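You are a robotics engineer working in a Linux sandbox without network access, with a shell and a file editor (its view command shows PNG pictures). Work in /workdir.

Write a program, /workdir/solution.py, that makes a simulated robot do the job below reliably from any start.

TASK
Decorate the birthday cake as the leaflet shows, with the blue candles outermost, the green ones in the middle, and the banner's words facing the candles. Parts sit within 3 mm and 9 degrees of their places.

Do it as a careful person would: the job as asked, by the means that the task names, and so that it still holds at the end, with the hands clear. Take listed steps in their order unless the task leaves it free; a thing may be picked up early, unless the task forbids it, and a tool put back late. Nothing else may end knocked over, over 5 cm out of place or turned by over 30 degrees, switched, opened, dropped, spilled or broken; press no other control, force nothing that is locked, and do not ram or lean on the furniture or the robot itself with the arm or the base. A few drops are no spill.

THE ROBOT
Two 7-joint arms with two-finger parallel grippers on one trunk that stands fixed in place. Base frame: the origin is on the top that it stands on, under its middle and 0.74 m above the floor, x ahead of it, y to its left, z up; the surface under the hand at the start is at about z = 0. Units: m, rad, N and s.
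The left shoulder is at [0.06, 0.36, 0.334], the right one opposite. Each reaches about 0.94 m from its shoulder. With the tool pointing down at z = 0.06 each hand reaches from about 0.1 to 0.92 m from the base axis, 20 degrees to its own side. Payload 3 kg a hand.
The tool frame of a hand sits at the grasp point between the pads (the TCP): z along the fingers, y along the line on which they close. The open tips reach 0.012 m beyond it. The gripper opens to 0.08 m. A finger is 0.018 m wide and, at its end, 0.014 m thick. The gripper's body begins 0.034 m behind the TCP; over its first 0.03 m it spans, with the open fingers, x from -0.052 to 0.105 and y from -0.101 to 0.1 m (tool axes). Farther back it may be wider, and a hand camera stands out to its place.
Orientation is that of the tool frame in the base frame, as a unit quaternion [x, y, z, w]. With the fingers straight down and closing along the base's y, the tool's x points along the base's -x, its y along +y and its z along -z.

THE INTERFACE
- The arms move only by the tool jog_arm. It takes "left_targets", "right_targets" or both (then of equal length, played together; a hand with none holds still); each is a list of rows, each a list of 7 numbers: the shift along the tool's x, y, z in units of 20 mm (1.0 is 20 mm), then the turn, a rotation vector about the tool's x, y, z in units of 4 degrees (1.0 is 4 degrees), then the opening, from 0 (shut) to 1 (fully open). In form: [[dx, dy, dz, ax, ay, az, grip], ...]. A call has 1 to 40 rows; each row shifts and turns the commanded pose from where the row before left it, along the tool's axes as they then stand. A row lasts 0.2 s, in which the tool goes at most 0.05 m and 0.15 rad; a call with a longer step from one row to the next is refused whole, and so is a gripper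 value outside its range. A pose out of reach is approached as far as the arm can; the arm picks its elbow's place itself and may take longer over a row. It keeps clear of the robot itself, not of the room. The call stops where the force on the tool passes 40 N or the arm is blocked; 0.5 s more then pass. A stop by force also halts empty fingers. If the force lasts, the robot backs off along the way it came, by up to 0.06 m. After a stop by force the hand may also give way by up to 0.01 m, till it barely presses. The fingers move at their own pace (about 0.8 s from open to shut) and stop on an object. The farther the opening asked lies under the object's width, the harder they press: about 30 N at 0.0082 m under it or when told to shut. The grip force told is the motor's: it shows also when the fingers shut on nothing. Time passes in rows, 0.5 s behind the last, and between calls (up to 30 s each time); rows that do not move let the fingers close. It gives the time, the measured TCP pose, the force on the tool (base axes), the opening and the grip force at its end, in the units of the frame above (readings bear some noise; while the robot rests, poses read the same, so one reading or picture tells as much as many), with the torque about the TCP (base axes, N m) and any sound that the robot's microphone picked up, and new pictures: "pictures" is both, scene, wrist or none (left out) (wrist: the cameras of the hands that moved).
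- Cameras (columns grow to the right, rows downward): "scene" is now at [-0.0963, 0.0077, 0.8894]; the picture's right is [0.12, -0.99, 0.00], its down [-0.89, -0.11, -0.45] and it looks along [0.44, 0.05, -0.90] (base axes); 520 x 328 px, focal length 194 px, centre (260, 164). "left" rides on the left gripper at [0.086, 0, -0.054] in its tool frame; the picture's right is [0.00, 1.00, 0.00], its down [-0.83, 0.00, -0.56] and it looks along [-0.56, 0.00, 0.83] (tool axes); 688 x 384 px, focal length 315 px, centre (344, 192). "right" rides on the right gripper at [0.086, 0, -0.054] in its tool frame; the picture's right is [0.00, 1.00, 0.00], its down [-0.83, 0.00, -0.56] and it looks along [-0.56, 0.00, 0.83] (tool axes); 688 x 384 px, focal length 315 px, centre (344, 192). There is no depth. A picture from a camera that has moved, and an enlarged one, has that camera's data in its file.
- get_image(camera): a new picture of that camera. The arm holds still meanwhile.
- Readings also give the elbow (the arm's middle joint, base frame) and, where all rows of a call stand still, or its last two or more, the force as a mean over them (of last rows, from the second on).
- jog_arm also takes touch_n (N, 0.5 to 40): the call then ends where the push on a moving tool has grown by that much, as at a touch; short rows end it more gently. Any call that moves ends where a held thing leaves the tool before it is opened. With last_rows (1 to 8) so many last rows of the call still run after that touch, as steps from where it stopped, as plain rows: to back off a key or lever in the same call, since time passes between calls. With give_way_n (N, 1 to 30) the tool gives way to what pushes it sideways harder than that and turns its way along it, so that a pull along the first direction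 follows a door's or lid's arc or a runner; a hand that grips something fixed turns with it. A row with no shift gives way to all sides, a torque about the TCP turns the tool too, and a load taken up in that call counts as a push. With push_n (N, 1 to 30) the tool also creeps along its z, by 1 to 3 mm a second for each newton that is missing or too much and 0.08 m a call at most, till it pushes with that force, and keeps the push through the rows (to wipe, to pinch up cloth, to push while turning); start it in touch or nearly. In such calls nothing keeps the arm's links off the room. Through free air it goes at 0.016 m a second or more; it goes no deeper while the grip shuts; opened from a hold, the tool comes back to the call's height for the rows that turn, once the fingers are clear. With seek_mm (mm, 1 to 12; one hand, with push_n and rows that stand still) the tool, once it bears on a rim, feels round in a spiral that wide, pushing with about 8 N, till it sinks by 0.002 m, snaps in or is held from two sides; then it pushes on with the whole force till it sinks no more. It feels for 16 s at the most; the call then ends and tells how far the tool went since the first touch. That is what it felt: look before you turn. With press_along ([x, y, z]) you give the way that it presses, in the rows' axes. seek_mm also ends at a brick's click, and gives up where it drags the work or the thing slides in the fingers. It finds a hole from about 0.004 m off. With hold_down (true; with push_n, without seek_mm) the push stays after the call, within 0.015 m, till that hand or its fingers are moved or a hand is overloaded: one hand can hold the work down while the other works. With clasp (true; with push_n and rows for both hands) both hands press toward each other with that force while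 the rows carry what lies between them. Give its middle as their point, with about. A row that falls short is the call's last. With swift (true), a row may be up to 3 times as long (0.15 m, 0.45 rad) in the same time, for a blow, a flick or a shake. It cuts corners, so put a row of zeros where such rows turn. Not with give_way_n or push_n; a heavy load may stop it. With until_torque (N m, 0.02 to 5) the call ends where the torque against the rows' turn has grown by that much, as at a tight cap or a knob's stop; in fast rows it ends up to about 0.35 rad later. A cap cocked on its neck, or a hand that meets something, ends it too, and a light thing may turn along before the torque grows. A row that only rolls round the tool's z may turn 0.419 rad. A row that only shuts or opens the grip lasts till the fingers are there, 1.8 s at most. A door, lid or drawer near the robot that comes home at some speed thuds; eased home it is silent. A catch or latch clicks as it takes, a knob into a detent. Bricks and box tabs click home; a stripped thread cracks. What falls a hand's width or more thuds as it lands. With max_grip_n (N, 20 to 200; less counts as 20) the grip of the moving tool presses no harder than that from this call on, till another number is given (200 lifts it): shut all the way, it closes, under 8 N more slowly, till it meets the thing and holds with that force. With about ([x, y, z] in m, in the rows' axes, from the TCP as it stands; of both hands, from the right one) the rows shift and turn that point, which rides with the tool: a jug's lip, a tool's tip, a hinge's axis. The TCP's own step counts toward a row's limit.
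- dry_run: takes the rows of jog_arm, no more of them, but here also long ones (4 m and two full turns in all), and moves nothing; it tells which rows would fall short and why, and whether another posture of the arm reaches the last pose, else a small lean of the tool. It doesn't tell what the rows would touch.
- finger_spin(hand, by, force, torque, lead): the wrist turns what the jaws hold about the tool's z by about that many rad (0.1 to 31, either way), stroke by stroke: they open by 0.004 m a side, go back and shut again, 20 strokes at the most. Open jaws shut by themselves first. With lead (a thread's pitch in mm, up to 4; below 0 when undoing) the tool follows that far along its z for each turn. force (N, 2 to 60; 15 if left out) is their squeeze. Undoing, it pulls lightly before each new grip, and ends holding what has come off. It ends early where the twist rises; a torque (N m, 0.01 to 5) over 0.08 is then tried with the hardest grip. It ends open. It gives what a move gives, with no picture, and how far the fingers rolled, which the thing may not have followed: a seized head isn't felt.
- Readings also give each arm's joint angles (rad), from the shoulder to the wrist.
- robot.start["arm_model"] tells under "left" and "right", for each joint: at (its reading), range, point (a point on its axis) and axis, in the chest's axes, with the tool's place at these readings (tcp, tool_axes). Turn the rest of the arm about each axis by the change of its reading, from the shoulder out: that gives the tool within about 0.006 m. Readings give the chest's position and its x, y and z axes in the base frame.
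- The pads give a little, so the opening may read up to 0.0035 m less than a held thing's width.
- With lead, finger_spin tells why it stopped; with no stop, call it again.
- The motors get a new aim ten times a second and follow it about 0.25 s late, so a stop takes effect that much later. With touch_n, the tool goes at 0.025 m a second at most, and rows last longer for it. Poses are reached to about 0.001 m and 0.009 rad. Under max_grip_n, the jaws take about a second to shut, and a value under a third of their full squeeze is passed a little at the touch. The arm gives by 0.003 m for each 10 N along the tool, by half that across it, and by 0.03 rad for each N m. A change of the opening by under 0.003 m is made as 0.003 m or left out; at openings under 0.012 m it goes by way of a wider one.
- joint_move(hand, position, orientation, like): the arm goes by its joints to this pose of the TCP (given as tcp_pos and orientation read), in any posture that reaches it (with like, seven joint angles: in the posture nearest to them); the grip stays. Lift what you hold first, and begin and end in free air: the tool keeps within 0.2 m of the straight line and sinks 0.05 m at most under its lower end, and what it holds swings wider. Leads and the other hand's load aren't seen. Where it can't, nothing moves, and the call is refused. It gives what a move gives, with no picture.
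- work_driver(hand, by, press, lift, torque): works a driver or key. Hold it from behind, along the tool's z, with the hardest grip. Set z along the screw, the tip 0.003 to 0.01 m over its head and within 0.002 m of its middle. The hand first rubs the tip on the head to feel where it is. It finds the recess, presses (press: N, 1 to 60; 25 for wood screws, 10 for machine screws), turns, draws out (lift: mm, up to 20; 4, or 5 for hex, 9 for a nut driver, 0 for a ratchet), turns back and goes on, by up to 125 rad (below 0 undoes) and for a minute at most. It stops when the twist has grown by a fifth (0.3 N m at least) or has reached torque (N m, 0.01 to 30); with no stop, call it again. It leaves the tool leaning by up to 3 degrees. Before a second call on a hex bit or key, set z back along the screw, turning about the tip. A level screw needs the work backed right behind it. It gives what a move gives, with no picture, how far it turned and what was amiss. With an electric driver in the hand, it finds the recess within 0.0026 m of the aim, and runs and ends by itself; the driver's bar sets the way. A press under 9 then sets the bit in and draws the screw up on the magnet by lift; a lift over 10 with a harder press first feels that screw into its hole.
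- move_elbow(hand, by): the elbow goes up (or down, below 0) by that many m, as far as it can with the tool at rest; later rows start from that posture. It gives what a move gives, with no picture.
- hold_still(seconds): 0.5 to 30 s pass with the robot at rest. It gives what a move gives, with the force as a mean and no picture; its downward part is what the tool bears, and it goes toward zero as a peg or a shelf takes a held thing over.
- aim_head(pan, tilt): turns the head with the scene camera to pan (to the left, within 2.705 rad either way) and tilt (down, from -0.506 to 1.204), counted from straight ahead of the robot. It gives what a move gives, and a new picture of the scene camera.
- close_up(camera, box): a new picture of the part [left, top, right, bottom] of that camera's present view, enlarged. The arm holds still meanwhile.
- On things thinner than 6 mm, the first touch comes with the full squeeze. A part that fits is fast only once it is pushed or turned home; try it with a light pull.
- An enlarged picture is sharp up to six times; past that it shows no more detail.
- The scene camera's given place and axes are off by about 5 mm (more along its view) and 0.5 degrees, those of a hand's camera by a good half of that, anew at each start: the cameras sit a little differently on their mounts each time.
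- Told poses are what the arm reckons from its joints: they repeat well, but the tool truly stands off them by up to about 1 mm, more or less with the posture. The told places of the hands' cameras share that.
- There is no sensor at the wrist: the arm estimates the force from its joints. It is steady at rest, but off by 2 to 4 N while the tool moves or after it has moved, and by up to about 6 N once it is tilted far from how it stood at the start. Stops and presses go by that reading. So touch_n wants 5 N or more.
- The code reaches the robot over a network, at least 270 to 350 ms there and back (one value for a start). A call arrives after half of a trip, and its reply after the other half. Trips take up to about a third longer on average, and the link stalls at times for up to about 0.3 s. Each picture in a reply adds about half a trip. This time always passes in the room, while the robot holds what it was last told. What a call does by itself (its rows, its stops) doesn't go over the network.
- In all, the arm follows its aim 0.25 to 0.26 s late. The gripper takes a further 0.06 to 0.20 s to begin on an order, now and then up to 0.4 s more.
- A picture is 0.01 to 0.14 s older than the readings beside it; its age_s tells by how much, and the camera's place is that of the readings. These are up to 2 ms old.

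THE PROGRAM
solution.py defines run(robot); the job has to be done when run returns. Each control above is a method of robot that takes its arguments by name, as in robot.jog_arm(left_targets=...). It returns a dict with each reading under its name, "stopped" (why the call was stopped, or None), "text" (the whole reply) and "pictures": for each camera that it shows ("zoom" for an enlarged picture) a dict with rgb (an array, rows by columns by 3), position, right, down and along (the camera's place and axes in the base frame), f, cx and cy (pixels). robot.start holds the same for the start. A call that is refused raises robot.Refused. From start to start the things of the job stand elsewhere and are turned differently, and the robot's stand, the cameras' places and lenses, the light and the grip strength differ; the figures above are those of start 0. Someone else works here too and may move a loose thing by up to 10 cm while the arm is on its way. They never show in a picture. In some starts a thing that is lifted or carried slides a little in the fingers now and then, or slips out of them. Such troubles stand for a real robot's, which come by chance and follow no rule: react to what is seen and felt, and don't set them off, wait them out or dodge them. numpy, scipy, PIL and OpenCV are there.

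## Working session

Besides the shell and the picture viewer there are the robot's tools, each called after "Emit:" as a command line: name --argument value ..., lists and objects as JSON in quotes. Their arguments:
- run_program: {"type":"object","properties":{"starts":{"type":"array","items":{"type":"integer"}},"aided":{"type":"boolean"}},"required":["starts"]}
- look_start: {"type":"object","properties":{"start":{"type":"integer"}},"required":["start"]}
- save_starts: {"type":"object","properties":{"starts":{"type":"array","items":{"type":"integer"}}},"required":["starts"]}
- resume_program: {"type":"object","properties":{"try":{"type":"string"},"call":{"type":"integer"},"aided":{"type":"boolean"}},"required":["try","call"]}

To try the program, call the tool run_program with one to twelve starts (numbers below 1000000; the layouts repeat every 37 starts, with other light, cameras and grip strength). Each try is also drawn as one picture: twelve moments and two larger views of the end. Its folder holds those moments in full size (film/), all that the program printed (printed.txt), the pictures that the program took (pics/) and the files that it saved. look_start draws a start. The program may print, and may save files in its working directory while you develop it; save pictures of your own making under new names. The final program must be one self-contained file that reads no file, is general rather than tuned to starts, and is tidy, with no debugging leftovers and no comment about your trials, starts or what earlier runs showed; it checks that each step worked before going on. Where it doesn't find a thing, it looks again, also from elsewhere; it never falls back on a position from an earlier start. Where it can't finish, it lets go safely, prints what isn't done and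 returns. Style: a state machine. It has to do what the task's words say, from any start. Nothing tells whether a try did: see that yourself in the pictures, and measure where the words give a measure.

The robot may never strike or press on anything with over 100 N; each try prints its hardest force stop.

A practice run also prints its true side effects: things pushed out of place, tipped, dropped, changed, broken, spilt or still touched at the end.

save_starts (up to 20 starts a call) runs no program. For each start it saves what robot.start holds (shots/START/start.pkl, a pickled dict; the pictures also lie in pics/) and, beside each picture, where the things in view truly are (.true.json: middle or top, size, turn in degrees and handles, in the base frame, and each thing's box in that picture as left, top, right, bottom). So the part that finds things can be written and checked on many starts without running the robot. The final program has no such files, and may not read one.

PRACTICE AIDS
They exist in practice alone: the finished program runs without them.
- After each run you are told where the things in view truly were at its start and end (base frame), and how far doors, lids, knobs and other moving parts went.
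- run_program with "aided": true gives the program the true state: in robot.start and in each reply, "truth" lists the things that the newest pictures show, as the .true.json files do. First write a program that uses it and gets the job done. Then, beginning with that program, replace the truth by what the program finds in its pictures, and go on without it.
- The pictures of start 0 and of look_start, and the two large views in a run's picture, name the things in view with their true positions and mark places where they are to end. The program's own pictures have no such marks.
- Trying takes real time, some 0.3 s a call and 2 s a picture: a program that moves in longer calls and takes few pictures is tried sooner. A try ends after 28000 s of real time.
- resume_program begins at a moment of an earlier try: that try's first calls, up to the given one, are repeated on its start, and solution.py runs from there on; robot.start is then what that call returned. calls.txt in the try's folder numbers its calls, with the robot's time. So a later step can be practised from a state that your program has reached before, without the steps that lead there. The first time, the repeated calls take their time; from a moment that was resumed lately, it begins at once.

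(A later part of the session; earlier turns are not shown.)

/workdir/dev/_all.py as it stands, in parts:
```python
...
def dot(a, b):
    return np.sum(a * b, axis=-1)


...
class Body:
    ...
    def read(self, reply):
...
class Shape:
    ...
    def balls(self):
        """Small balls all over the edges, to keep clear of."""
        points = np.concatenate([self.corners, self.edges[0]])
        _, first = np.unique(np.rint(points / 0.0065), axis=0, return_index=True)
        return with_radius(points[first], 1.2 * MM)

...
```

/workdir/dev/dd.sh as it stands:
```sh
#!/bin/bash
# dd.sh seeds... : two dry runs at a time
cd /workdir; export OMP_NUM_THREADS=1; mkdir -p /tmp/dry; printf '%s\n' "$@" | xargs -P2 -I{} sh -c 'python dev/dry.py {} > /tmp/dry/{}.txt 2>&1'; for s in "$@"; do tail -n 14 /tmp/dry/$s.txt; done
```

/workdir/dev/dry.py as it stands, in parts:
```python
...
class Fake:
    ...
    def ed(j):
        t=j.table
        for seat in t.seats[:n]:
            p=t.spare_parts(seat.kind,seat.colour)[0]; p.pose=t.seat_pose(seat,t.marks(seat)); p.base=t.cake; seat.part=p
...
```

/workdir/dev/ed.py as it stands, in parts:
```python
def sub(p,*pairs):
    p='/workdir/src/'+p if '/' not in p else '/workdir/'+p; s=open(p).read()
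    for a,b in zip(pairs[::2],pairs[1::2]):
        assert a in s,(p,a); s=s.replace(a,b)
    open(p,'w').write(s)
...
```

```bash
cd /workdir; cat src/h_plan.py src/i_crew.py
```

```text
# ---------------------------------------------------------------- choosing holds

STANDOFF = 0.05  # behind a hold, along the tool
RISE = 0.05  # of the entry over the standoff
LIFT = 0.08
HOVER = 5 * MM  # of a part over its seat
PASS_COST = 3.0


@dataclass
class Reach:
    """A way for a hand to come to a part or its seat, with the postures at entry, standoff, hold and lift."""
    hand: str
    hold: Hold
    tool: Pose
    q: np.ndarray
    cost: float


def stations_of(tool):
    standoff = tool.shifted(-STANDOFF * tool.z)
    return [standoff.shifted(RISE * UP), standoff, tool, tool.shifted(LIFT * UP)]


def reaches(space, hand, poses, holds, costs, near, most):
    """The best reach for each of the holds on a part that may count as being at any of the poses."""
    found = []
    for opening in {hold.opening for hold in holds}:
        which, spin = grid([i for i, hold in enumerate(holds) if hold.opening == opening], np.arange(len(poses.p)))
        tools = poses[spin] @ join([hold.tool for hold in holds])[which]
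        cost = np.broadcast_to(costs, (len(poses.p), len(holds)))[spin, which]
        found += [Reach(hand, holds[which[p.index]], tools[p.index], p.q, p.cost)
                  for p in postures(space, hand, stations_of(tools), opening, cost, near, which, most=most)]
    return sorted(found, key=lambda reach: reach.cost)


def somewhere_above(tools, rng):
    return tools.shifted(RISE * UP + rng.normal(size=tools.p.shape) * (0.05, 0.05, 0.01))


def pinches(space, hand, part, near, rng, count=700):
    """Reaches that nip a lying part from above, whichever way it lies: good enough to drag it."""
    points, centre = part.pose.to_world(part.shape.balls[:, :3]), part.pose.at(*part.shape.centroid)
    found = []
    for width in (0.024, 0.036, 0.05, 0.07):
        opening = Hold(Pose(), width, 0.0).opening
        yaw, lean, roll, along, across = rng.uniform(-1, 1, (5, count)) * [[np.pi], [0.9], [0.12], [0.006], [0.5]]
        axes = turn(UP, yaw) @ turn(EY, lean) @ turn(EX, roll) @ TOOL_DOWN
        across *= width - 0.02
        tools = Pose(centre, axes) @ Pose(np.stack([along, across, np.full(count, -PAD_MIDDLE)], -1))
        lowest = tools.to_world(hand_points(opening))[..., 2].min(-1)
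        tools = tools.shifted((points[:, 2].min() + 2 * MM - lowest)[:, None] * UP)
        local, core = tools.to_local(points), tools.to_local(centre[None])[:, 0]
        play = np.min([hand_distance(local + back * UP, opening).min(-1) for back in (0, 0.012, 0.025)], axis=0)
        fits = (play > 2.5 * MM) & (np.abs(core[:, 0]) < 6 * MM) & (core[:, 2] < 11 * MM)
        cost = 2 * np.abs(tools.y @ part.pose.z) + lean ** 2 + 40 * np.abs(across) + 100 * np.abs(core[:, 0])
        standoff = stations_of(tools)[1]
        entry = somewhere_above(standoff, rng)
        cost = np.where(fits, cost + 5 * norm(entry.p - standoff.p), np.inf)
        for p in postures(space, hand, [entry, standoff, tools, standoff, entry], opening, cost, near, most=1):
            found.append(Reach(hand, Hold(part.pose.inverse() @ tools[p.index], width, 0.0, False),
                               tools[p.index], p.q, p.cost))
    return found


def cramping(space, spots):
    """How much stands in the way of a hand that comes down on the spots."""
    rings = np.concatenate([radius * heading(circle(12)) + rise * UP
                            for radius, rise in ((0.025, 0.015), (0.045, 0.025), (0.07, 0.045), (0.11, 0.05))])
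    return 12 * (space.distance(spots[:, None] + rings) < 0.012).mean(-1)


def rake_stroke(table, space, hand, load, part, rng, count=4000):
    """A posture and the tool poses from there on with which a held stick sweeps a part into the open, or None."""
    centre = part.pose.at(*part.shape.centroid)
    bearing, slope, spin = rng.uniform(-np.pi, np.pi, (3, count))
    lean, lead, push = rng.uniform((0, 0.012, 0.035), (1.1, 0.04, 0.08), (count, 3)).T[..., None]
    way, axis = heading(bearing), np.cos(lean) * UP + np.sin(lean) * heading(slope)
    spot = np.array([*centre[:2], part.corners[:, 2].min()])
    tips = spot - lead * way + 0.01 * UP - 0.005 * axis / np.cos(lean)
    start = Pose(tips, swing(UP, axis) @ turn(UP, spin)) @ load.hold.tool
    above = start.shifted(0.035 * UP)
    stroke = [start.shifted(share * (lead + push) * way) for share in (0, 0.25, 0.5, 0.75, 1)]
    path = [somewhere_above(above, rng), above, *stroke, stroke[-1].shifted(0.035 * UP)]
    path.append(somewhere_above(path[-1], rng))
    cost = sum(cramping(space, spot + share * push * way) for share in (0.4, 1))
    cost += np.abs(dot(axis, way)) - lean[:, 0] + 30 * lead[:, 0] + 5 * norm(path[0].p - above.p)
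    stick = moved_balls(load.hold.tool.inverse(), load.part.shape.balls)[::2, :3]
    for tools, touched in zip(path, [[]] * 3 + [[part]] * 6):
        live = np.nonzero(np.isfinite(cost))[0]
        gaps = table.space([load.part, *touched]).distance(tools[live].to_world(stick)).min(-1, initial=1)
        cost[live[gaps < 1.5 * MM]] = np.inf
    for posture in postures(space, hand, path, load.hold.opening, cost, least=3 * MM, most=1):
        return posture.q, [tools[posture.index] for tools in path[1:]]
    return None


def seating_cost(kind, hold):
    """Upright holds are better, and so are those from which the hand's camera sees past the part to its seat."""
    view = View(hold.tool @ CAMERA_MOUNT, FOCAL_LENGTH, PICTURE_SIZE / 2)
    points = np.concatenate([kind.tips, kind.tips - 0.012 * UP])
    fingers = Thing(hand_shape(round(hold.width, 3), 6), hold.tool)
    seen = view.contains(view.project(points), 15) & ~fingers.hides(points, view.pose.p, MM)
    steep = np.clip((32 * DEG - angle_between(view.pose.p, UP)) / (10 * DEG), 0, 1)
    return hold.cost + 0.3 * angle_between(hold.tool.z, -UP) ** 2 + max(steep, 2 - 2 * seen.mean())


def seat_reaches(table, space, hand, seat, holds, drop, near=None):
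    """The best reach for each of the holds at which a part is let go so far above its seat."""
    marks = table.marks(seat)
    poses = table.seat_pose(seat, marks) @ seat.kind.spins
    hovering = poses.shifted((seat.sink + HOVER) * UP)[:, None] @ join([hold.tool for hold in holds])
    eyes = (hovering @ CAMERA_MOUNT).p.reshape(-1, 3)
    screens = table.screens(marks + table.spare_parts(seat.kind, seat.colour))
    seen = np.mean([in_sight(screens, eyes, mouth + 3 * MM * UP, 2 * MM) for mouth in mouths_of(marks)], axis=0)
    costs = [seating_cost(seat.kind, hold) for hold in holds] + 2.5 * (1 - seen).reshape(-1, len(holds))
    return reaches(space, hand, poses.shifted(drop * UP), holds, costs, near, len(holds))


def can_pass(kind, first, second):
    """A rough test whether two hands find room on the part with these holds."""
    others = kind.spins @ second.tool
    apart = norm(others.at(0, 0, PAD_MIDDLE) - first.tool.at(0, 0, PAD_MIDDLE)) > 0.02
    return (apart & (angle_between(others.z, first.tool.z) > 85 * DEG)).any()


def onward_costs(table, space, seat):
    """For each hand and hold, what it costs to seat the part from there, with up to two passes."""
    kind, holds = seat.kind, seat.kind.holds
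    costs = {hand: np.full(len(holds), np.inf) for hand in HANDS}
    for hand in HANDS:
        for reach in seat_reaches(table, space, hand, seat, holds, kind.drop):
            costs[hand][holds.index(reach.hold)] = reach.cost
    passes = np.array([[PASS_COST + a.cost if can_pass(kind, a, b) else np.inf for b in holds] for a in holds])
    for _ in range(2):
        costs = {hand: np.minimum(costs[hand], (passes + costs[OTHER[hand]]).min(1)) for hand in HANDS}
    return costs


def pass_stations(tool):
    return [tool.shifted(-back * tool.z) for back in (0.075, 0.03, 0)]


def pass_plans(space, giver, held, part, onward, rng, count=5000):
    """Yields ways to pass the part on: the giver's reach and the taker's, the best first."""
    taker, kind = OTHER[giver], part.kind
    which, spin = grid(np.nonzero(np.isfinite(onward))[0], np.arange(kind.turns))
    if not len(which):
        return
    takes = held.tool.inverse() @ kind.spins[spin] @ join([hold.tool for hold in kind.holds])[which]
    gaps = np.zeros(len(which))
    for opening in {hold.opening for hold in kind.holds}:
        alike = np.array([kind.holds[i].opening == opening for i in which])
        if alike.any():
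            gaps[alike] = hand_gaps(takes[alike], opening, held.opening)
    pair_costs = np.where(gaps > 1.5 * MM, onward[which] + 1.5 * np.maximum(1 - gaps / 0.005, 0), np.inf)
    pair_costs += np.maximum(angle_between(takes.z, -UP) - 60 * DEG, 0)
    if np.isinf(pair_costs.min()):
        return
    chances = np.exp(pair_costs.min() - pair_costs)
    pair = rng.choice(len(which), count, p=chances / chances.sum())
    across = unit(-SIDE[giver] * EY + 0.35 * rng.normal(size=(count, 3)))
    axes = turn(across, rng.uniform(-np.pi, np.pi, count)) @ swing(unit(UP - takes.z[pair]), across)
    gives = Pose(rng.uniform((0.25, -0.2, 0.18), (0.55, 0.2, 0.4), (count, 3)), axes)
    tools = gives @ takes[pair]
    sights = [unit(gives.p - pose.at(*CAMERA_MOUNT.p)) for pose in (gives, tools)]
    costs = pair_costs[pair] + least_strain(taker, tools) + 3 * gives.p[:, 2] + dot(*sights) ** 2
    costs[space.distance(gives.p) < 0.06] = np.inf
    backs = gives.shifted(-STANDOFF * gives.z)
    for give in postures(space, giver, [gives, backs], held.opening, costs, least=0.02, most=25):
        hold, tool = kind.holds[which[pair[give.index]]], tools[[give.index]]
        stations = pass_stations(tool)
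        if sweep_clearance(space, stations, hold.opening)[0] < 0.02:
            continue
        shared = space.with_arm(giver, give.q[0], held.opening)
        for take in postures(shared, taker, stations, hold.opening):
            yield (Reach(giver, held, gives[give.index], give.q, give.cost),
                   Reach(taker, hold, tool[0], take.q, onward[which[pair[give.index]]]))


def hand_gaps(tools, opening, other_opening):
    """Between a hand that comes to the tool poses and another hand at the origin."""
    gaps = np.zeros(len(tools.p))
    facing = tools.z[:, 2] < 0.1
    tools = tools[facing]
    gaps[facing] = np.min([np.minimum(hand_distance(at.to_world(hand_points(opening)), other_opening).min(-1),
                                      hand_distance(at.to_local(hand_points(other_opening)), opening).min(-1))
                           for at in (tools, tools.shifted(-0.015 * tools.z))], axis=0)
    return gaps


# ---------------------------------------------------------------- the two arms at the table

GRIP_FORCE = 20
TOUCH_FORCE = 5
BUMP_FORCE = 9
BASE_ROOMS = [(*shoulder[:2], 0.103, 0.14) for shoulder in SHOULDER.values()]  # that the robot keeps its hands out of


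@dataclass
class Load:
    """A part in a hand."""
    hand: str
    part: Part
    hold: Hold


class Crew(Body):
    """Moves the arms among the things on the table, and takes pictures with what is known to stand in the way."""

    def __init__(self, robot, table, rng):
        super().__init__(robot)
        self.table, self.rng = table, rng
        self.load = None

    def holds_part(self, hand):
        return self.load is not None and self.load.hand == hand

    def carried(self):
        """The held part, at its present pose."""
        self.load.part.pose = self.tool[self.load.hand] @ self.load.hold.tool.inverse()
        return self.load.part

    def note_grasp(self, pose):
        """Takes a measured pose of the held part as its place in the fingers."""
        self.load.hold = Hold(pose.inverse() @ self.tool[self.load.hand], self.load.hold.width, 0.0)
        self.carried()

    def check_load(self):
        if self.load and self.opening[self.load.hand] < max(self.load.hold.width - 5 * MM, MM):
            part, self.load = self.carried(), None
            raise Lost(part, "has slipped out of the fingers")

    def jog(self, hand, *targets, **options):
        stopped = super().jog(hand, *targets, **options)
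        self.check_load()
        return stopped

    def joint_move(self, hand, q, splits=3):
        try:
            super().joint_move(hand, q, splits)
        finally:
            self.check_load()

    def load_balls(self, hand):
        if not self.holds_part(hand):
            return NO_BALLS
        return moved_balls(self.load.hold.tool.inverse(), self.load.part.shape.balls)

    def fixed_space(self, without=()):
        space = self.table.space([*without, self.load.part] if self.load else without)
        return replace(space, drums=space.drums + BASE_ROOMS, refused=self.refused)

    def space_beside(self, hand, stations=None, space=None):
        """The free space with this hand's arm in it, where it is or at the stations."""
        space = space or self.fixed_space()
        for q in [self.q[hand]] if stations is None else stations:
            space = space.with_arm(hand, q, self.opening[hand], self.load_balls(hand))
        return space

    def try_travel(self, hand, goal):
        space = self.space_beside(OTHER[hand])
        route = find_route(space, hand, self.q[hand], goal, self.opening[hand], self.load_balls(hand), self.rng)
        for q in route or ():
            self.joint_move(hand, q)
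        return route is not None

    def travel(self, hand, stations):
        """Goes to the first of the postures; the other arm first makes way for all of them."""
        other, bare = OTHER[hand], Space(-9 * np.ones(3), 9 * np.ones(3))
        for attempt in range(3):
            if attempt:
                self.make_way(other, [self.q[hand], *stations])
            space = self.space_beside(other, space=bare)
            gap = space.clearance(hand, stations, self.opening[hand], self.load_balls(hand)).min()
            if gap > (0.004 if attempt else 0.03) and self.try_travel(hand, stations[0]):
                return
        raise Trouble(f"the {hand} arm finds no way")

    def make_way(self, hand, stations=None):
        """Takes the arm up and out to its own side, clear of the other arm at the stations."""
        count, side = 300, SIDE[hand]
        spots = self.rng.uniform((0.15, 0.2, 0.4), (0.55, 0.7, 0.65), (count, 3))
        tools = Pose(spots * (1, side, 1), rotation(self.rng.normal(size=(count, 3)) * (0.3, 0.3, 0.8)) @ TOOL_DOWN)
        space = self.space_beside(OTHER[hand], stations)
        cost = 4 * norm(spots - (0.4, 0.55, 0.5))
        for posture in postures(space, hand, [tools], self.opening[hand], cost, self.q[hand], least=0.035, most=4):
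            if self.try_travel(hand, posture.q[0]):
                return True
        return False

    def steer(self, hand, *targets, **options):
        """Like jog, but allows for how far the tool stands off its commanded pose."""
        offset = self.tool[hand].inverse() @ self.aim[hand]
        return self.jog(hand, *(target @ offset for target in targets), **options)

    def arm_screens(self, hand, q):
        return [Thing(hand_shape(round(self.opening[hand], 3)), tool_pose(hand, q)),
                Balls(with_radius(arm_balls(hand, q), ARM_BALLS[:, 4]))]

    def shoot(self, hand, points=None, margin=0.008):
        """A picture, or a close-up of the points."""
        view = self.picture(hand) if points is None else self.close_up(hand, points, margin)
        if self.load:
            self.carried()
        fingers = Thing(hand_shape(round(self.opening[hand], 3), 6), self.tool[hand])
        view.in_way = [fingers, *self.arm_screens(OTHER[hand], self.q[OTHER[hand]])]
        view.screens = self.table.screens()
        view.doubt = 0.3 * MM + 0.004 * (view.pose.p[2] if points is None else norm(np.mean(points, 0) - view.pose.p))
        return view

    def eyes_round(self, target, distances, elevations, count=900):
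        """Random places for a camera round the target."""
        rise, distance = self.rng.uniform(*elevations, count)[:, None] * DEG, self.rng.uniform(*distances, count)
        directions = np.cos(rise) * heading(self.rng.uniform(-np.pi, np.pi, count)) + np.sin(rise) * UP
        return target + distance[:, None] * directions

    def lookouts(self, hand, space, points, eyes, screens, cost=0.0, most=4):
        """Postures from which the hand's camera has the points in sight."""
        tools = view_poses(points.mean(0), eyes, self.rng)
        local = (tools @ CAMERA_MOUNT).to_local(points)
        framed = (np.abs(local[..., :2] / local[..., 2:] + (0, 0.13)) < (0.95, 0.42)).all(-1)
        hidden = 1 - np.mean(framed.T & [in_sight(screens, eyes, point, 1.5 * MM) for point in points], axis=0)
        cost = np.where(hidden < 0.5, cost + 6 * hidden, np.inf)
        return postures(space, hand, [tools], self.opening[hand], cost, self.q[hand], least=0.025, most=most)

    def look_at(self, points, eyes, cost=0.0, without=()):
        """Brings whichever free hand does it best to one of the eyes, and returns that hand."""
        space, screens = self.fixed_space(), self.table.screens(without)
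        found = [(posture, hand) for hand in HANDS if not self.holds_part(hand)
                 for posture in self.lookouts(hand, space, points, eyes, screens, cost, 2)]
        for posture, hand in sorted(found, key=lambda pair: pair[0].cost):
            try:
                self.travel(hand, posture.q)
            except Trouble as trouble:
                print(trouble)
                continue
            if not in_sight(self.arm_screens(OTHER[hand], self.q[OTHER[hand]]), points, self.camera(hand).p, 0.02).all():
                self.make_way(OTHER[hand])
            return hand
        raise Trouble("no camera gets a view")
```

```bash
cd /workdir; cat src/c_space.py
```

```text
# ---------------------------------------------------------------- free space

# Balls round the links: link, centre in the link's frame, radius.
ARM_BALLS = np.array([
    (0, 0, -.08, 0, .065), (0, 0, -.03, 0, .065), (0, 0, 0, -.12, .065), (0, 0, 0, -.18, .065),
    (1, 0, 0, .03, .065), (1, 0, 0, .08, .065), (1, 0, -.12, 0, .065), (1, 0, -.17, 0, .065),
    (2, 0, 0, -.06, .06), (2, 0, 0, -.1, .065), (2, .08, .06, 0, .06), (2, .08, .02, 0, .06),
    (3, 0, 0, .02, .06), (3, 0, 0, .06, .06), (3, -.08, .095, 0, .065), (3, -.08, .06, 0, .06),
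    (4, 0, 0, -.22, .065), (4, 0, .05, -.18, .055), (4, 0, .08, -.13, .04), (4, 0, .09, -.08, .04),
    (4, 0, .035, 0, .06), (4, 0, .08, 0, .06),
    (5, 0, 0, 0, .058), (5, .085, .035, 0, .055), (5, .085, -.01, 0, .055), (5, .04, .01, 0, .055)])
SHOULDER_ROOM = 0.222, 0.18  # that an arm's links and its hand leave round the other shoulder
SHOULDER_SLACK = 0.085  # by so much less in moves along straight lines
# Boxes round the hand without its fingers: lower and upper corner in the tool's frame.
HAND_BOXES = MM * np.array([
    ((-22, -103, -58), (22, 103, -31)), ((-33, -105, -112), (33, 105, -58)),
    ((-55, -19, -84), (-28, 19, -43)), ((67, -16, -86), (108, 16, -47)),
    ((25, -8, -99), (72, 8, -64)), ((-48, -48, -170), (48, 48, -108)),
    ((-26, -103, -152), (26, 103, -110))])


def hand_boxes(opening):
    g = opening / 2 / MM
    finger = MM * np.array([((-9, g, -6), (9, g + 14.5, 8)), ((-6, g, 8), (6, g + 14.5, 12)),
                            ((-10.5, g + 5, -34), (10.5, g + 26, -9))])
    twin = finger.copy()
    twin[:, :, 1] = -finger[:, ::-1, 1]
    return np.concatenate([finger, twin, HAND_BOXES])


def box_distance(points, low, high):
    beyond = np.maximum(low - points, points - high)
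    x, y, z = beyond[..., 0], beyond[..., 1], beyond[..., 2]
    outside = np.sqrt(np.maximum(x, 0) ** 2 + np.maximum(y, 0) ** 2 + np.maximum(z, 0) ** 2)
    return outside + np.minimum(np.maximum(np.maximum(x, y), z), 0)


def hand_distance(points, opening):
    """From points in the tool's frame to the hand."""
    return np.min([box_distance(points, *box) for box in hand_boxes(opening)], axis=0)


def box_edges(boxes, step):
    """Points along the edges of boxes."""
    points = []
    for low, high in boxes:
        counts = np.ceil((high - low) / step).astype(int) + 1
        lattice = np.stack(grid(*map(np.linspace, low, high, counts)), -1)
        points.append(lattice[(np.isclose(lattice, low) | np.isclose(lattice, high)).sum(1) >= 2])
    return np.concatenate(points)


HAND_EDGES = box_edges(HAND_BOXES, 0.035)


@cache
def hand_points(opening):
    fingers = hand_boxes(opening)[:6]
    return np.concatenate([box_edges(fingers[[0, 3]], 0.01), box_edges(fingers[[1, 2, 4, 5]], 0.015), HAND_EDGES])


def arm_balls(hand, q):
    links = link_poses(hand, q)
    index = ARM_BALLS[:, 0].astype(int)
    return links.p[..., index, :] + (links.R[..., index, :, :] @ ARM_BALLS[:, 1:4, None])[..., 0]


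def with_radius(points, radius):
    return np.column_stack([points, np.broadcast_to(radius, len(points))])


def moved_balls(pose, balls):
    return with_radius(pose.to_world(balls[:, :3]), balls[:, 3])


NO_BALLS = np.zeros((0, 4))


@dataclass
class Space:
    """What one arm has to keep clear of."""
    low: np.ndarray  # the free room's corners
    high: np.ndarray
    drums: list = field(default_factory=list)  # x, y, radius and top of upright cylinders
    boxes: list = field(default_factory=list)  # pose, lower and upper corner
    balls: np.ndarray = field(default_factory=NO_BALLS.copy)
    refused: list = field(default_factory=list)  # hands with postures that the robot would not go to

    def with_arm(self, hand, q, opening, load=NO_BALLS):
        tool = tool_pose(hand, q)
        balls = [self.balls, with_radius(arm_balls(hand, q), ARM_BALLS[:, 4] + 0.01),
                 with_radius(tool.to_world(hand_points(opening)), 0), moved_balls(tool, load)]
        boxes = self.boxes + [(tool, *box) for box in hand_boxes(opening)]
        return replace(self, boxes=boxes, balls=np.concatenate(balls))

    def solid_distance(self, points):
        distance = np.minimum(points - self.low, self.high - points).min(-1)
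        for x, y, radius, top in self.drums:
            side = np.hypot(points[..., 0] - x, points[..., 1] - y) - radius
            over = points[..., 2] - top
            outside = np.hypot(np.maximum(side, 0), np.maximum(over, 0))
            distance = np.minimum(distance, outside + np.minimum(np.maximum(side, over), 0))
        for pose, low, high in self.boxes:
            near = norm(points - pose.at(*(low + high) / 2)) < norm(high - low) / 2 + 0.11
            local = (points[near] - pose.p) @ pose.R
            distance[near] = np.minimum(distance[near], box_distance(local, low, high))
        return distance

    def distance(self, points):
        distance = self.solid_distance(points)
        if len(self.balls):
            centres = self.balls[:, :3]
            square = dot(points, points)[..., None] - 2 * points @ centres.T + dot(centres, centres)
            to_balls = np.sqrt(np.maximum(square, 0)) - self.balls[:, 3]
            distance = np.minimum(distance, to_balls.min(-1))
        return distance

    def hand_clearance(self, tools, opening, load=NO_BALLS):
        """For an array of tool poses; clearances above 4 cm are not told apart."""
        clearance = np.minimum(self.solid_distance(tools.to_world(hand_points(opening))).min(-1), 0.04)
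        balls = self.balls[box_distance(self.balls[:, :3], tools.p.min(0), tools.p.max(0)) < 0.25 + self.balls[:, 3]]
        local = tools.to_local(balls[:, :3])
        radius = np.broadcast_to(balls[:, 3], local.shape[:-1])
        near = norm(local + 0.07 * UP) < 0.18 + radius
        to_balls = np.ones(near.shape)
        to_balls[near] = hand_distance(local[near], opening) - radius[near]
        clearance = np.minimum(clearance, to_balls.min(-1, initial=1))
        if len(load):
            carried = self.distance(tools.to_world(load[:, :3])) - load[:, 3]
            clearance = np.minimum(clearance, carried.min(-1))
        return clearance

    def arm_clearance(self, hand, q, opening, slack=0.0):
        """For an array of postures: the links against the room, and the arm against itself and the other shoulder."""
        balls, radius, tool = arm_balls(hand, q), ARM_BALLS[:, 4], tool_pose(hand, q)
        shoulder = SHOULDER[OTHER[hand]][None]
        wrist = norm(balls[:, :8, None] - balls[:, None, 20:]) - radius[:8, None] - radius[20:]
        gaps = [self.distance(balls[:, 6:]) - radius[6:] - 0.005, wrist.min(-1),
                hand_distance(tool.to_local(balls[:, :20]), opening) - radius[:20],
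                norm(balls - shoulder) - radius - SHOULDER_ROOM[0] + slack,
                hand_distance(tool.to_local(shoulder), opening) - SHOULDER_ROOM[1] + slack]
        gaps += [0.2 * np.abs(q - bad)[:, :6].max(-1, keepdims=True) - 0.04 for arm, bad in self.refused if arm == hand]
        return np.concatenate(gaps, -1).min(-1)

    def clearance(self, hand, q, opening, load=NO_BALLS):
        return np.minimum(self.hand_clearance(tool_pose(hand, q), opening, load),
                          self.arm_clearance(hand, q, opening))


# ---------------------------------------------------------------- planning

TWISTS = DEG * np.arange(-100, 101, 20)
JOINT_ROOM = 0.07
TRAVEL_CLEARANCE = 0.02


@dataclass
class Posture:
    """One candidate of a search, with the joint angles at each of its stations."""
    index: int
    q: np.ndarray
    cost: float


def strain_of(hand, q):
    """How awkward postures are."""
    limits, straight_wrist = np.maximum(0.3 - joint_room(q), 0), np.maximum(0.6 - q[..., 5], 0)
    twisted = 0.04 * q[..., 0] ** 2 + 0.1 * q[..., 4] ** 2
    return 12 * limits ** 2 + 4 * straight_wrist ** 2 + 0.5 * elbow_swivel(hand, q) ** 2 + twisted


def least_strain(hand, tools):
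    """For each tool pose the strain of the arm's easiest posture; infinite when out of reach."""
    q = np.array([joints_for(hand, tools, twist) for twist in TWISTS[1::2]])
    return np.where(joint_room(q) > JOINT_ROOM, strain_of(hand, q), np.inf).min(0)


def sweep_clearance(space, stations, opening):
    """The hand's least clearance at the stations and halfway between them."""
    halves = [Pose((a.p + b.p) / 2, a.R) for a, b in zip(stations, stations[1:])]
    return np.min([space.hand_clearance(tools, opening) for tools in [*stations, *halves]], axis=0)


def postures(space, hand, stations, opening, cost=0.0, near=None, groups=None, least=0.5 * MM, most=8):
    """The cheapest candidates, one of each group, that the arm can take through all stations with one twist.

    Each station is an array of tool poses, with one entry for each candidate.
    """
    count = len(stations[0].p)
    groups = np.arange(count) if groups is None else groups
    index, twist = grid(np.nonzero(np.isfinite(np.broadcast_to(cost, count)))[0], TWISTS)
    q = np.zeros((len(index), 0, 7))
    for station in stations:
        q = np.concatenate([q, joints_for(hand, station[index], twist)[:, None]], 1)
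        keep = (joint_room(q[:, -1]) > JOINT_ROOM) & (np.abs(q[:, -1, 3:] - q[:, 0, 3:]).max(-1) < 1.3)
        index, twist, q = index[keep], twist[keep], q[keep]
    cost = np.broadcast_to(cost, count)[index] + strain_of(hand, q).max(-1)
    if near is not None:
        cost = cost + 0.15 * np.abs(q[:, 0] - near).max(-1)
    clearance, slack = np.full(count, np.inf), np.zeros((len(stations), 1))
    slack[1:-1] = SHOULDER_SLACK
    to_beat = np.full(groups.max() + 1, np.inf)
    found, waiting = {}, np.argsort(cost)
    while len(waiting):
        batch, waiting = waiting[:150], waiting[150:]
        fresh = np.unique(index[batch][np.isinf(clearance[index[batch]])])
        if len(fresh):
            clearance[fresh] = sweep_clearance(space, [station[fresh] for station in stations], opening)
        batch = batch[clearance[index[batch]] > least]
        if len(batch):
            gaps = space.arm_clearance(hand, q[batch].reshape(-1, 7), opening, np.tile(slack, (len(batch), 1)))
            gaps = gaps.reshape(len(batch), -1).min(-1)
            for i, gap in zip(batch, gaps):
                total = cost[i] + crowding(clearance[index[i]]) + max(1 - gap / 0.04, 0) ** 2
                if gap > max(least, 0.005) and total < to_beat[groups[index[i]]]:
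                    to_beat[groups[index[i]]] = total
                    found[groups[index[i]]] = Posture(index[i], q[i], total)
        limit = np.minimum(to_beat, np.sort(to_beat)[:most].max())[groups[index[waiting]]]
        known = clearance[index[waiting]]
        waiting = waiting[(known > least) & (cost[waiting] + crowding(known) < limit)]
    return sorted(found.values(), key=lambda posture: posture.cost)[:most]


def crowding(clearance):
    return 0.5 * np.maximum(1 - clearance / 0.015, 0) ** 2 + 1.5 * np.maximum(1 - clearance / 0.003, 0)


def find_route(space, hand, start, goal, opening, load, rng):
    """Postures that lead from start to goal in straight joint moves, or None."""
    ends = np.array([start, goal])
    end_tools = tool_pose(hand, ends)
    end_gaps = space.clearance(hand, ends, opening, load)

    def is_clear(q):
        tools = tool_pose(hand, q)
        away = np.array([norm(tools.p - p) for p in end_tools.p])
        need = np.minimum((end_gaps[:, None] - MM + 0.1 * away).min(0), TRAVEL_CLEARANCE)
        return space.clearance(hand, q, opening, load) >= need

    def is_open(a, b):
        q = np.linspace(a, b, 3 + int(np.abs((b - a) * [2, 2, 2, 2, 1, 1, 0.5]).max() / 0.05))
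        path = tool_pose(hand, q).p
        chord = np.linspace(path[0], path[-1], len(path))
        if norm(path - chord).max() > 0.16 or path[:, 2].min() < chord[:, 2].min() - 0.035:
            return False
        return is_clear(q[::5]).all() and is_clear(q).all()

    if is_open(start, goal):
        return [goal]
    count = 90
    share = np.clip(rng.uniform(-0.3, 1.3, count), 0, 1)
    between = start + share[:, None] * (goal - start)
    spread = np.linspace(0.02, 0.2, count)[:, None]
    lifted = tool_pose(hand, between).shifted(spread * (rng.normal(size=(count, 3)) * 0.6 + UP))
    vias = joints_for(hand, lifted, twist_of(hand, between) * rng.uniform(0.3, 1.2, count))
    shaken = between + rng.normal(size=(count, 7)) * spread * 2.5
    vias = np.concatenate([vias, shaken])
    vias = vias[joint_room(vias) > JOINT_ROOM]
    vias = vias[is_clear(vias)] if len(vias) else vias
    vias = sorted(vias, key=lambda q: norm(q - start) + norm(q - goal))
    from_start, to_goal = [], []
    for via in vias[:70]:
        first, second = is_open(start, via), is_open(via, goal)
        if first and second:
            return [via, goal]
        if first or second:
            (from_start if first else to_goal).append(via)
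    pairs = [(a, b) for a in from_start for b in to_goal]
    pairs.sort(key=lambda pair: norm(pair[0] - start) + norm(pair[1] - pair[0]) + norm(goal - pair[1]))
    for a, b in pairs[:60]:
        if is_open(a, b):
            return [a, b, goal]
        middle = (a + b) / 2
        if is_open(a, middle) and is_open(middle, b):
            return [a, middle, b, goal]
    return None
```

```bash
cd /workdir; cat dev/ed.py; python - <<'E'
exec(open('dev/ed.py').read())
sub('src/c_space.py','''        if len(self.balls):
            centres = self.balls[:, :3]
            square = dot(points, points)[..., None] - 2 * points @ centres.T + dot(centres, centres)
            to_balls = np.sqrt(np.maximum(square, 0)) - self.balls[:, 3]
            distance = np.minimum(distance, to_balls.min(-1))
        return distance
''','''        batch = 1 + 10 ** 6 // (1 + distance.size)
        for first in range(0, len(self.balls), batch):
            centres, radius = self.balls[first:first + batch, :3], self.balls[first:first + batch, 3]
            square = dot(points, points)[..., None] - 2 * points @ centres.T + dot(centres, centres)
            distance = np.minimum(distance, (np.sqrt(np.maximum(square, 0)) - radius).min(-1))
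        return distance
''')
E
(time dev/dd.sh 1:3:4 11:0:3 18:3:4) 2>&1
```

```text
def sub(p,*pairs):
    p='/workdir/src/'+p if '/' not in p else '/workdir/'+p; s=open(p).read()
    for a,b in zip(pairs[::2],pairs[1::2]):
        assert a in s,(p,a); s=s.replace(a,b)
    open(p,'w').write(s)
def between(p,a,b,new):
    p='/workdir/src/'+p if '/' not in p else '/workdir/'+p; s=open(p).read()
    i=s.index(a); j=s.index(b,i) if b else len(s); open(p,'w').write(s[:i]+new+s[j:])
seed 1 lay 1 yaw 92 done 4 cpu 52 passes 0 moves 7 {'carry': 24, 'rake': 20}
    N 1 raked candle holder [200. 361.   13.]
seed 11 lay 11 yaw -90 done 3 cpu 105 passes 2 moves 45 {'choose': 15, 'plan': 21, 'carry': 25, 'align': 12, 'rake': 19}
    T 1 rose(34, 8):plan:no hand gets at the rose
    T 4 post(np.float64(-75.50000000000007), np.float64(68.0)):align:the seat of the yellow post in the stand is not to be made out
    N 2 dragged rose  0
    N 1 raked rose [685. 278.   21.]
    N 4 poor view register align post  [0. 0.] right 6 24.1 (np.float64(-75.50000000000007), np.float64(68.0))
    N 1 dragged post  0
seed 18 lay 18 yaw -90 done 4 cpu 135 passes 0 moves 9 {'carry': 38, 'rake': 91}
    N 1 raked candle holder [ 186. -399.    13.]
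    N 1 raked candle holder [ 204. -420.    13.]
    N 1 raked candle holder [ 221. -435.    13.]
    N 1 raked candle holder [ 235. -437.    13.]
    N 2 poor view register align post  [ 1. 22.] right 6 -24 (-60, 48)

real	3m22.172s
user	4m46.553s
sys	0m7.894s
```

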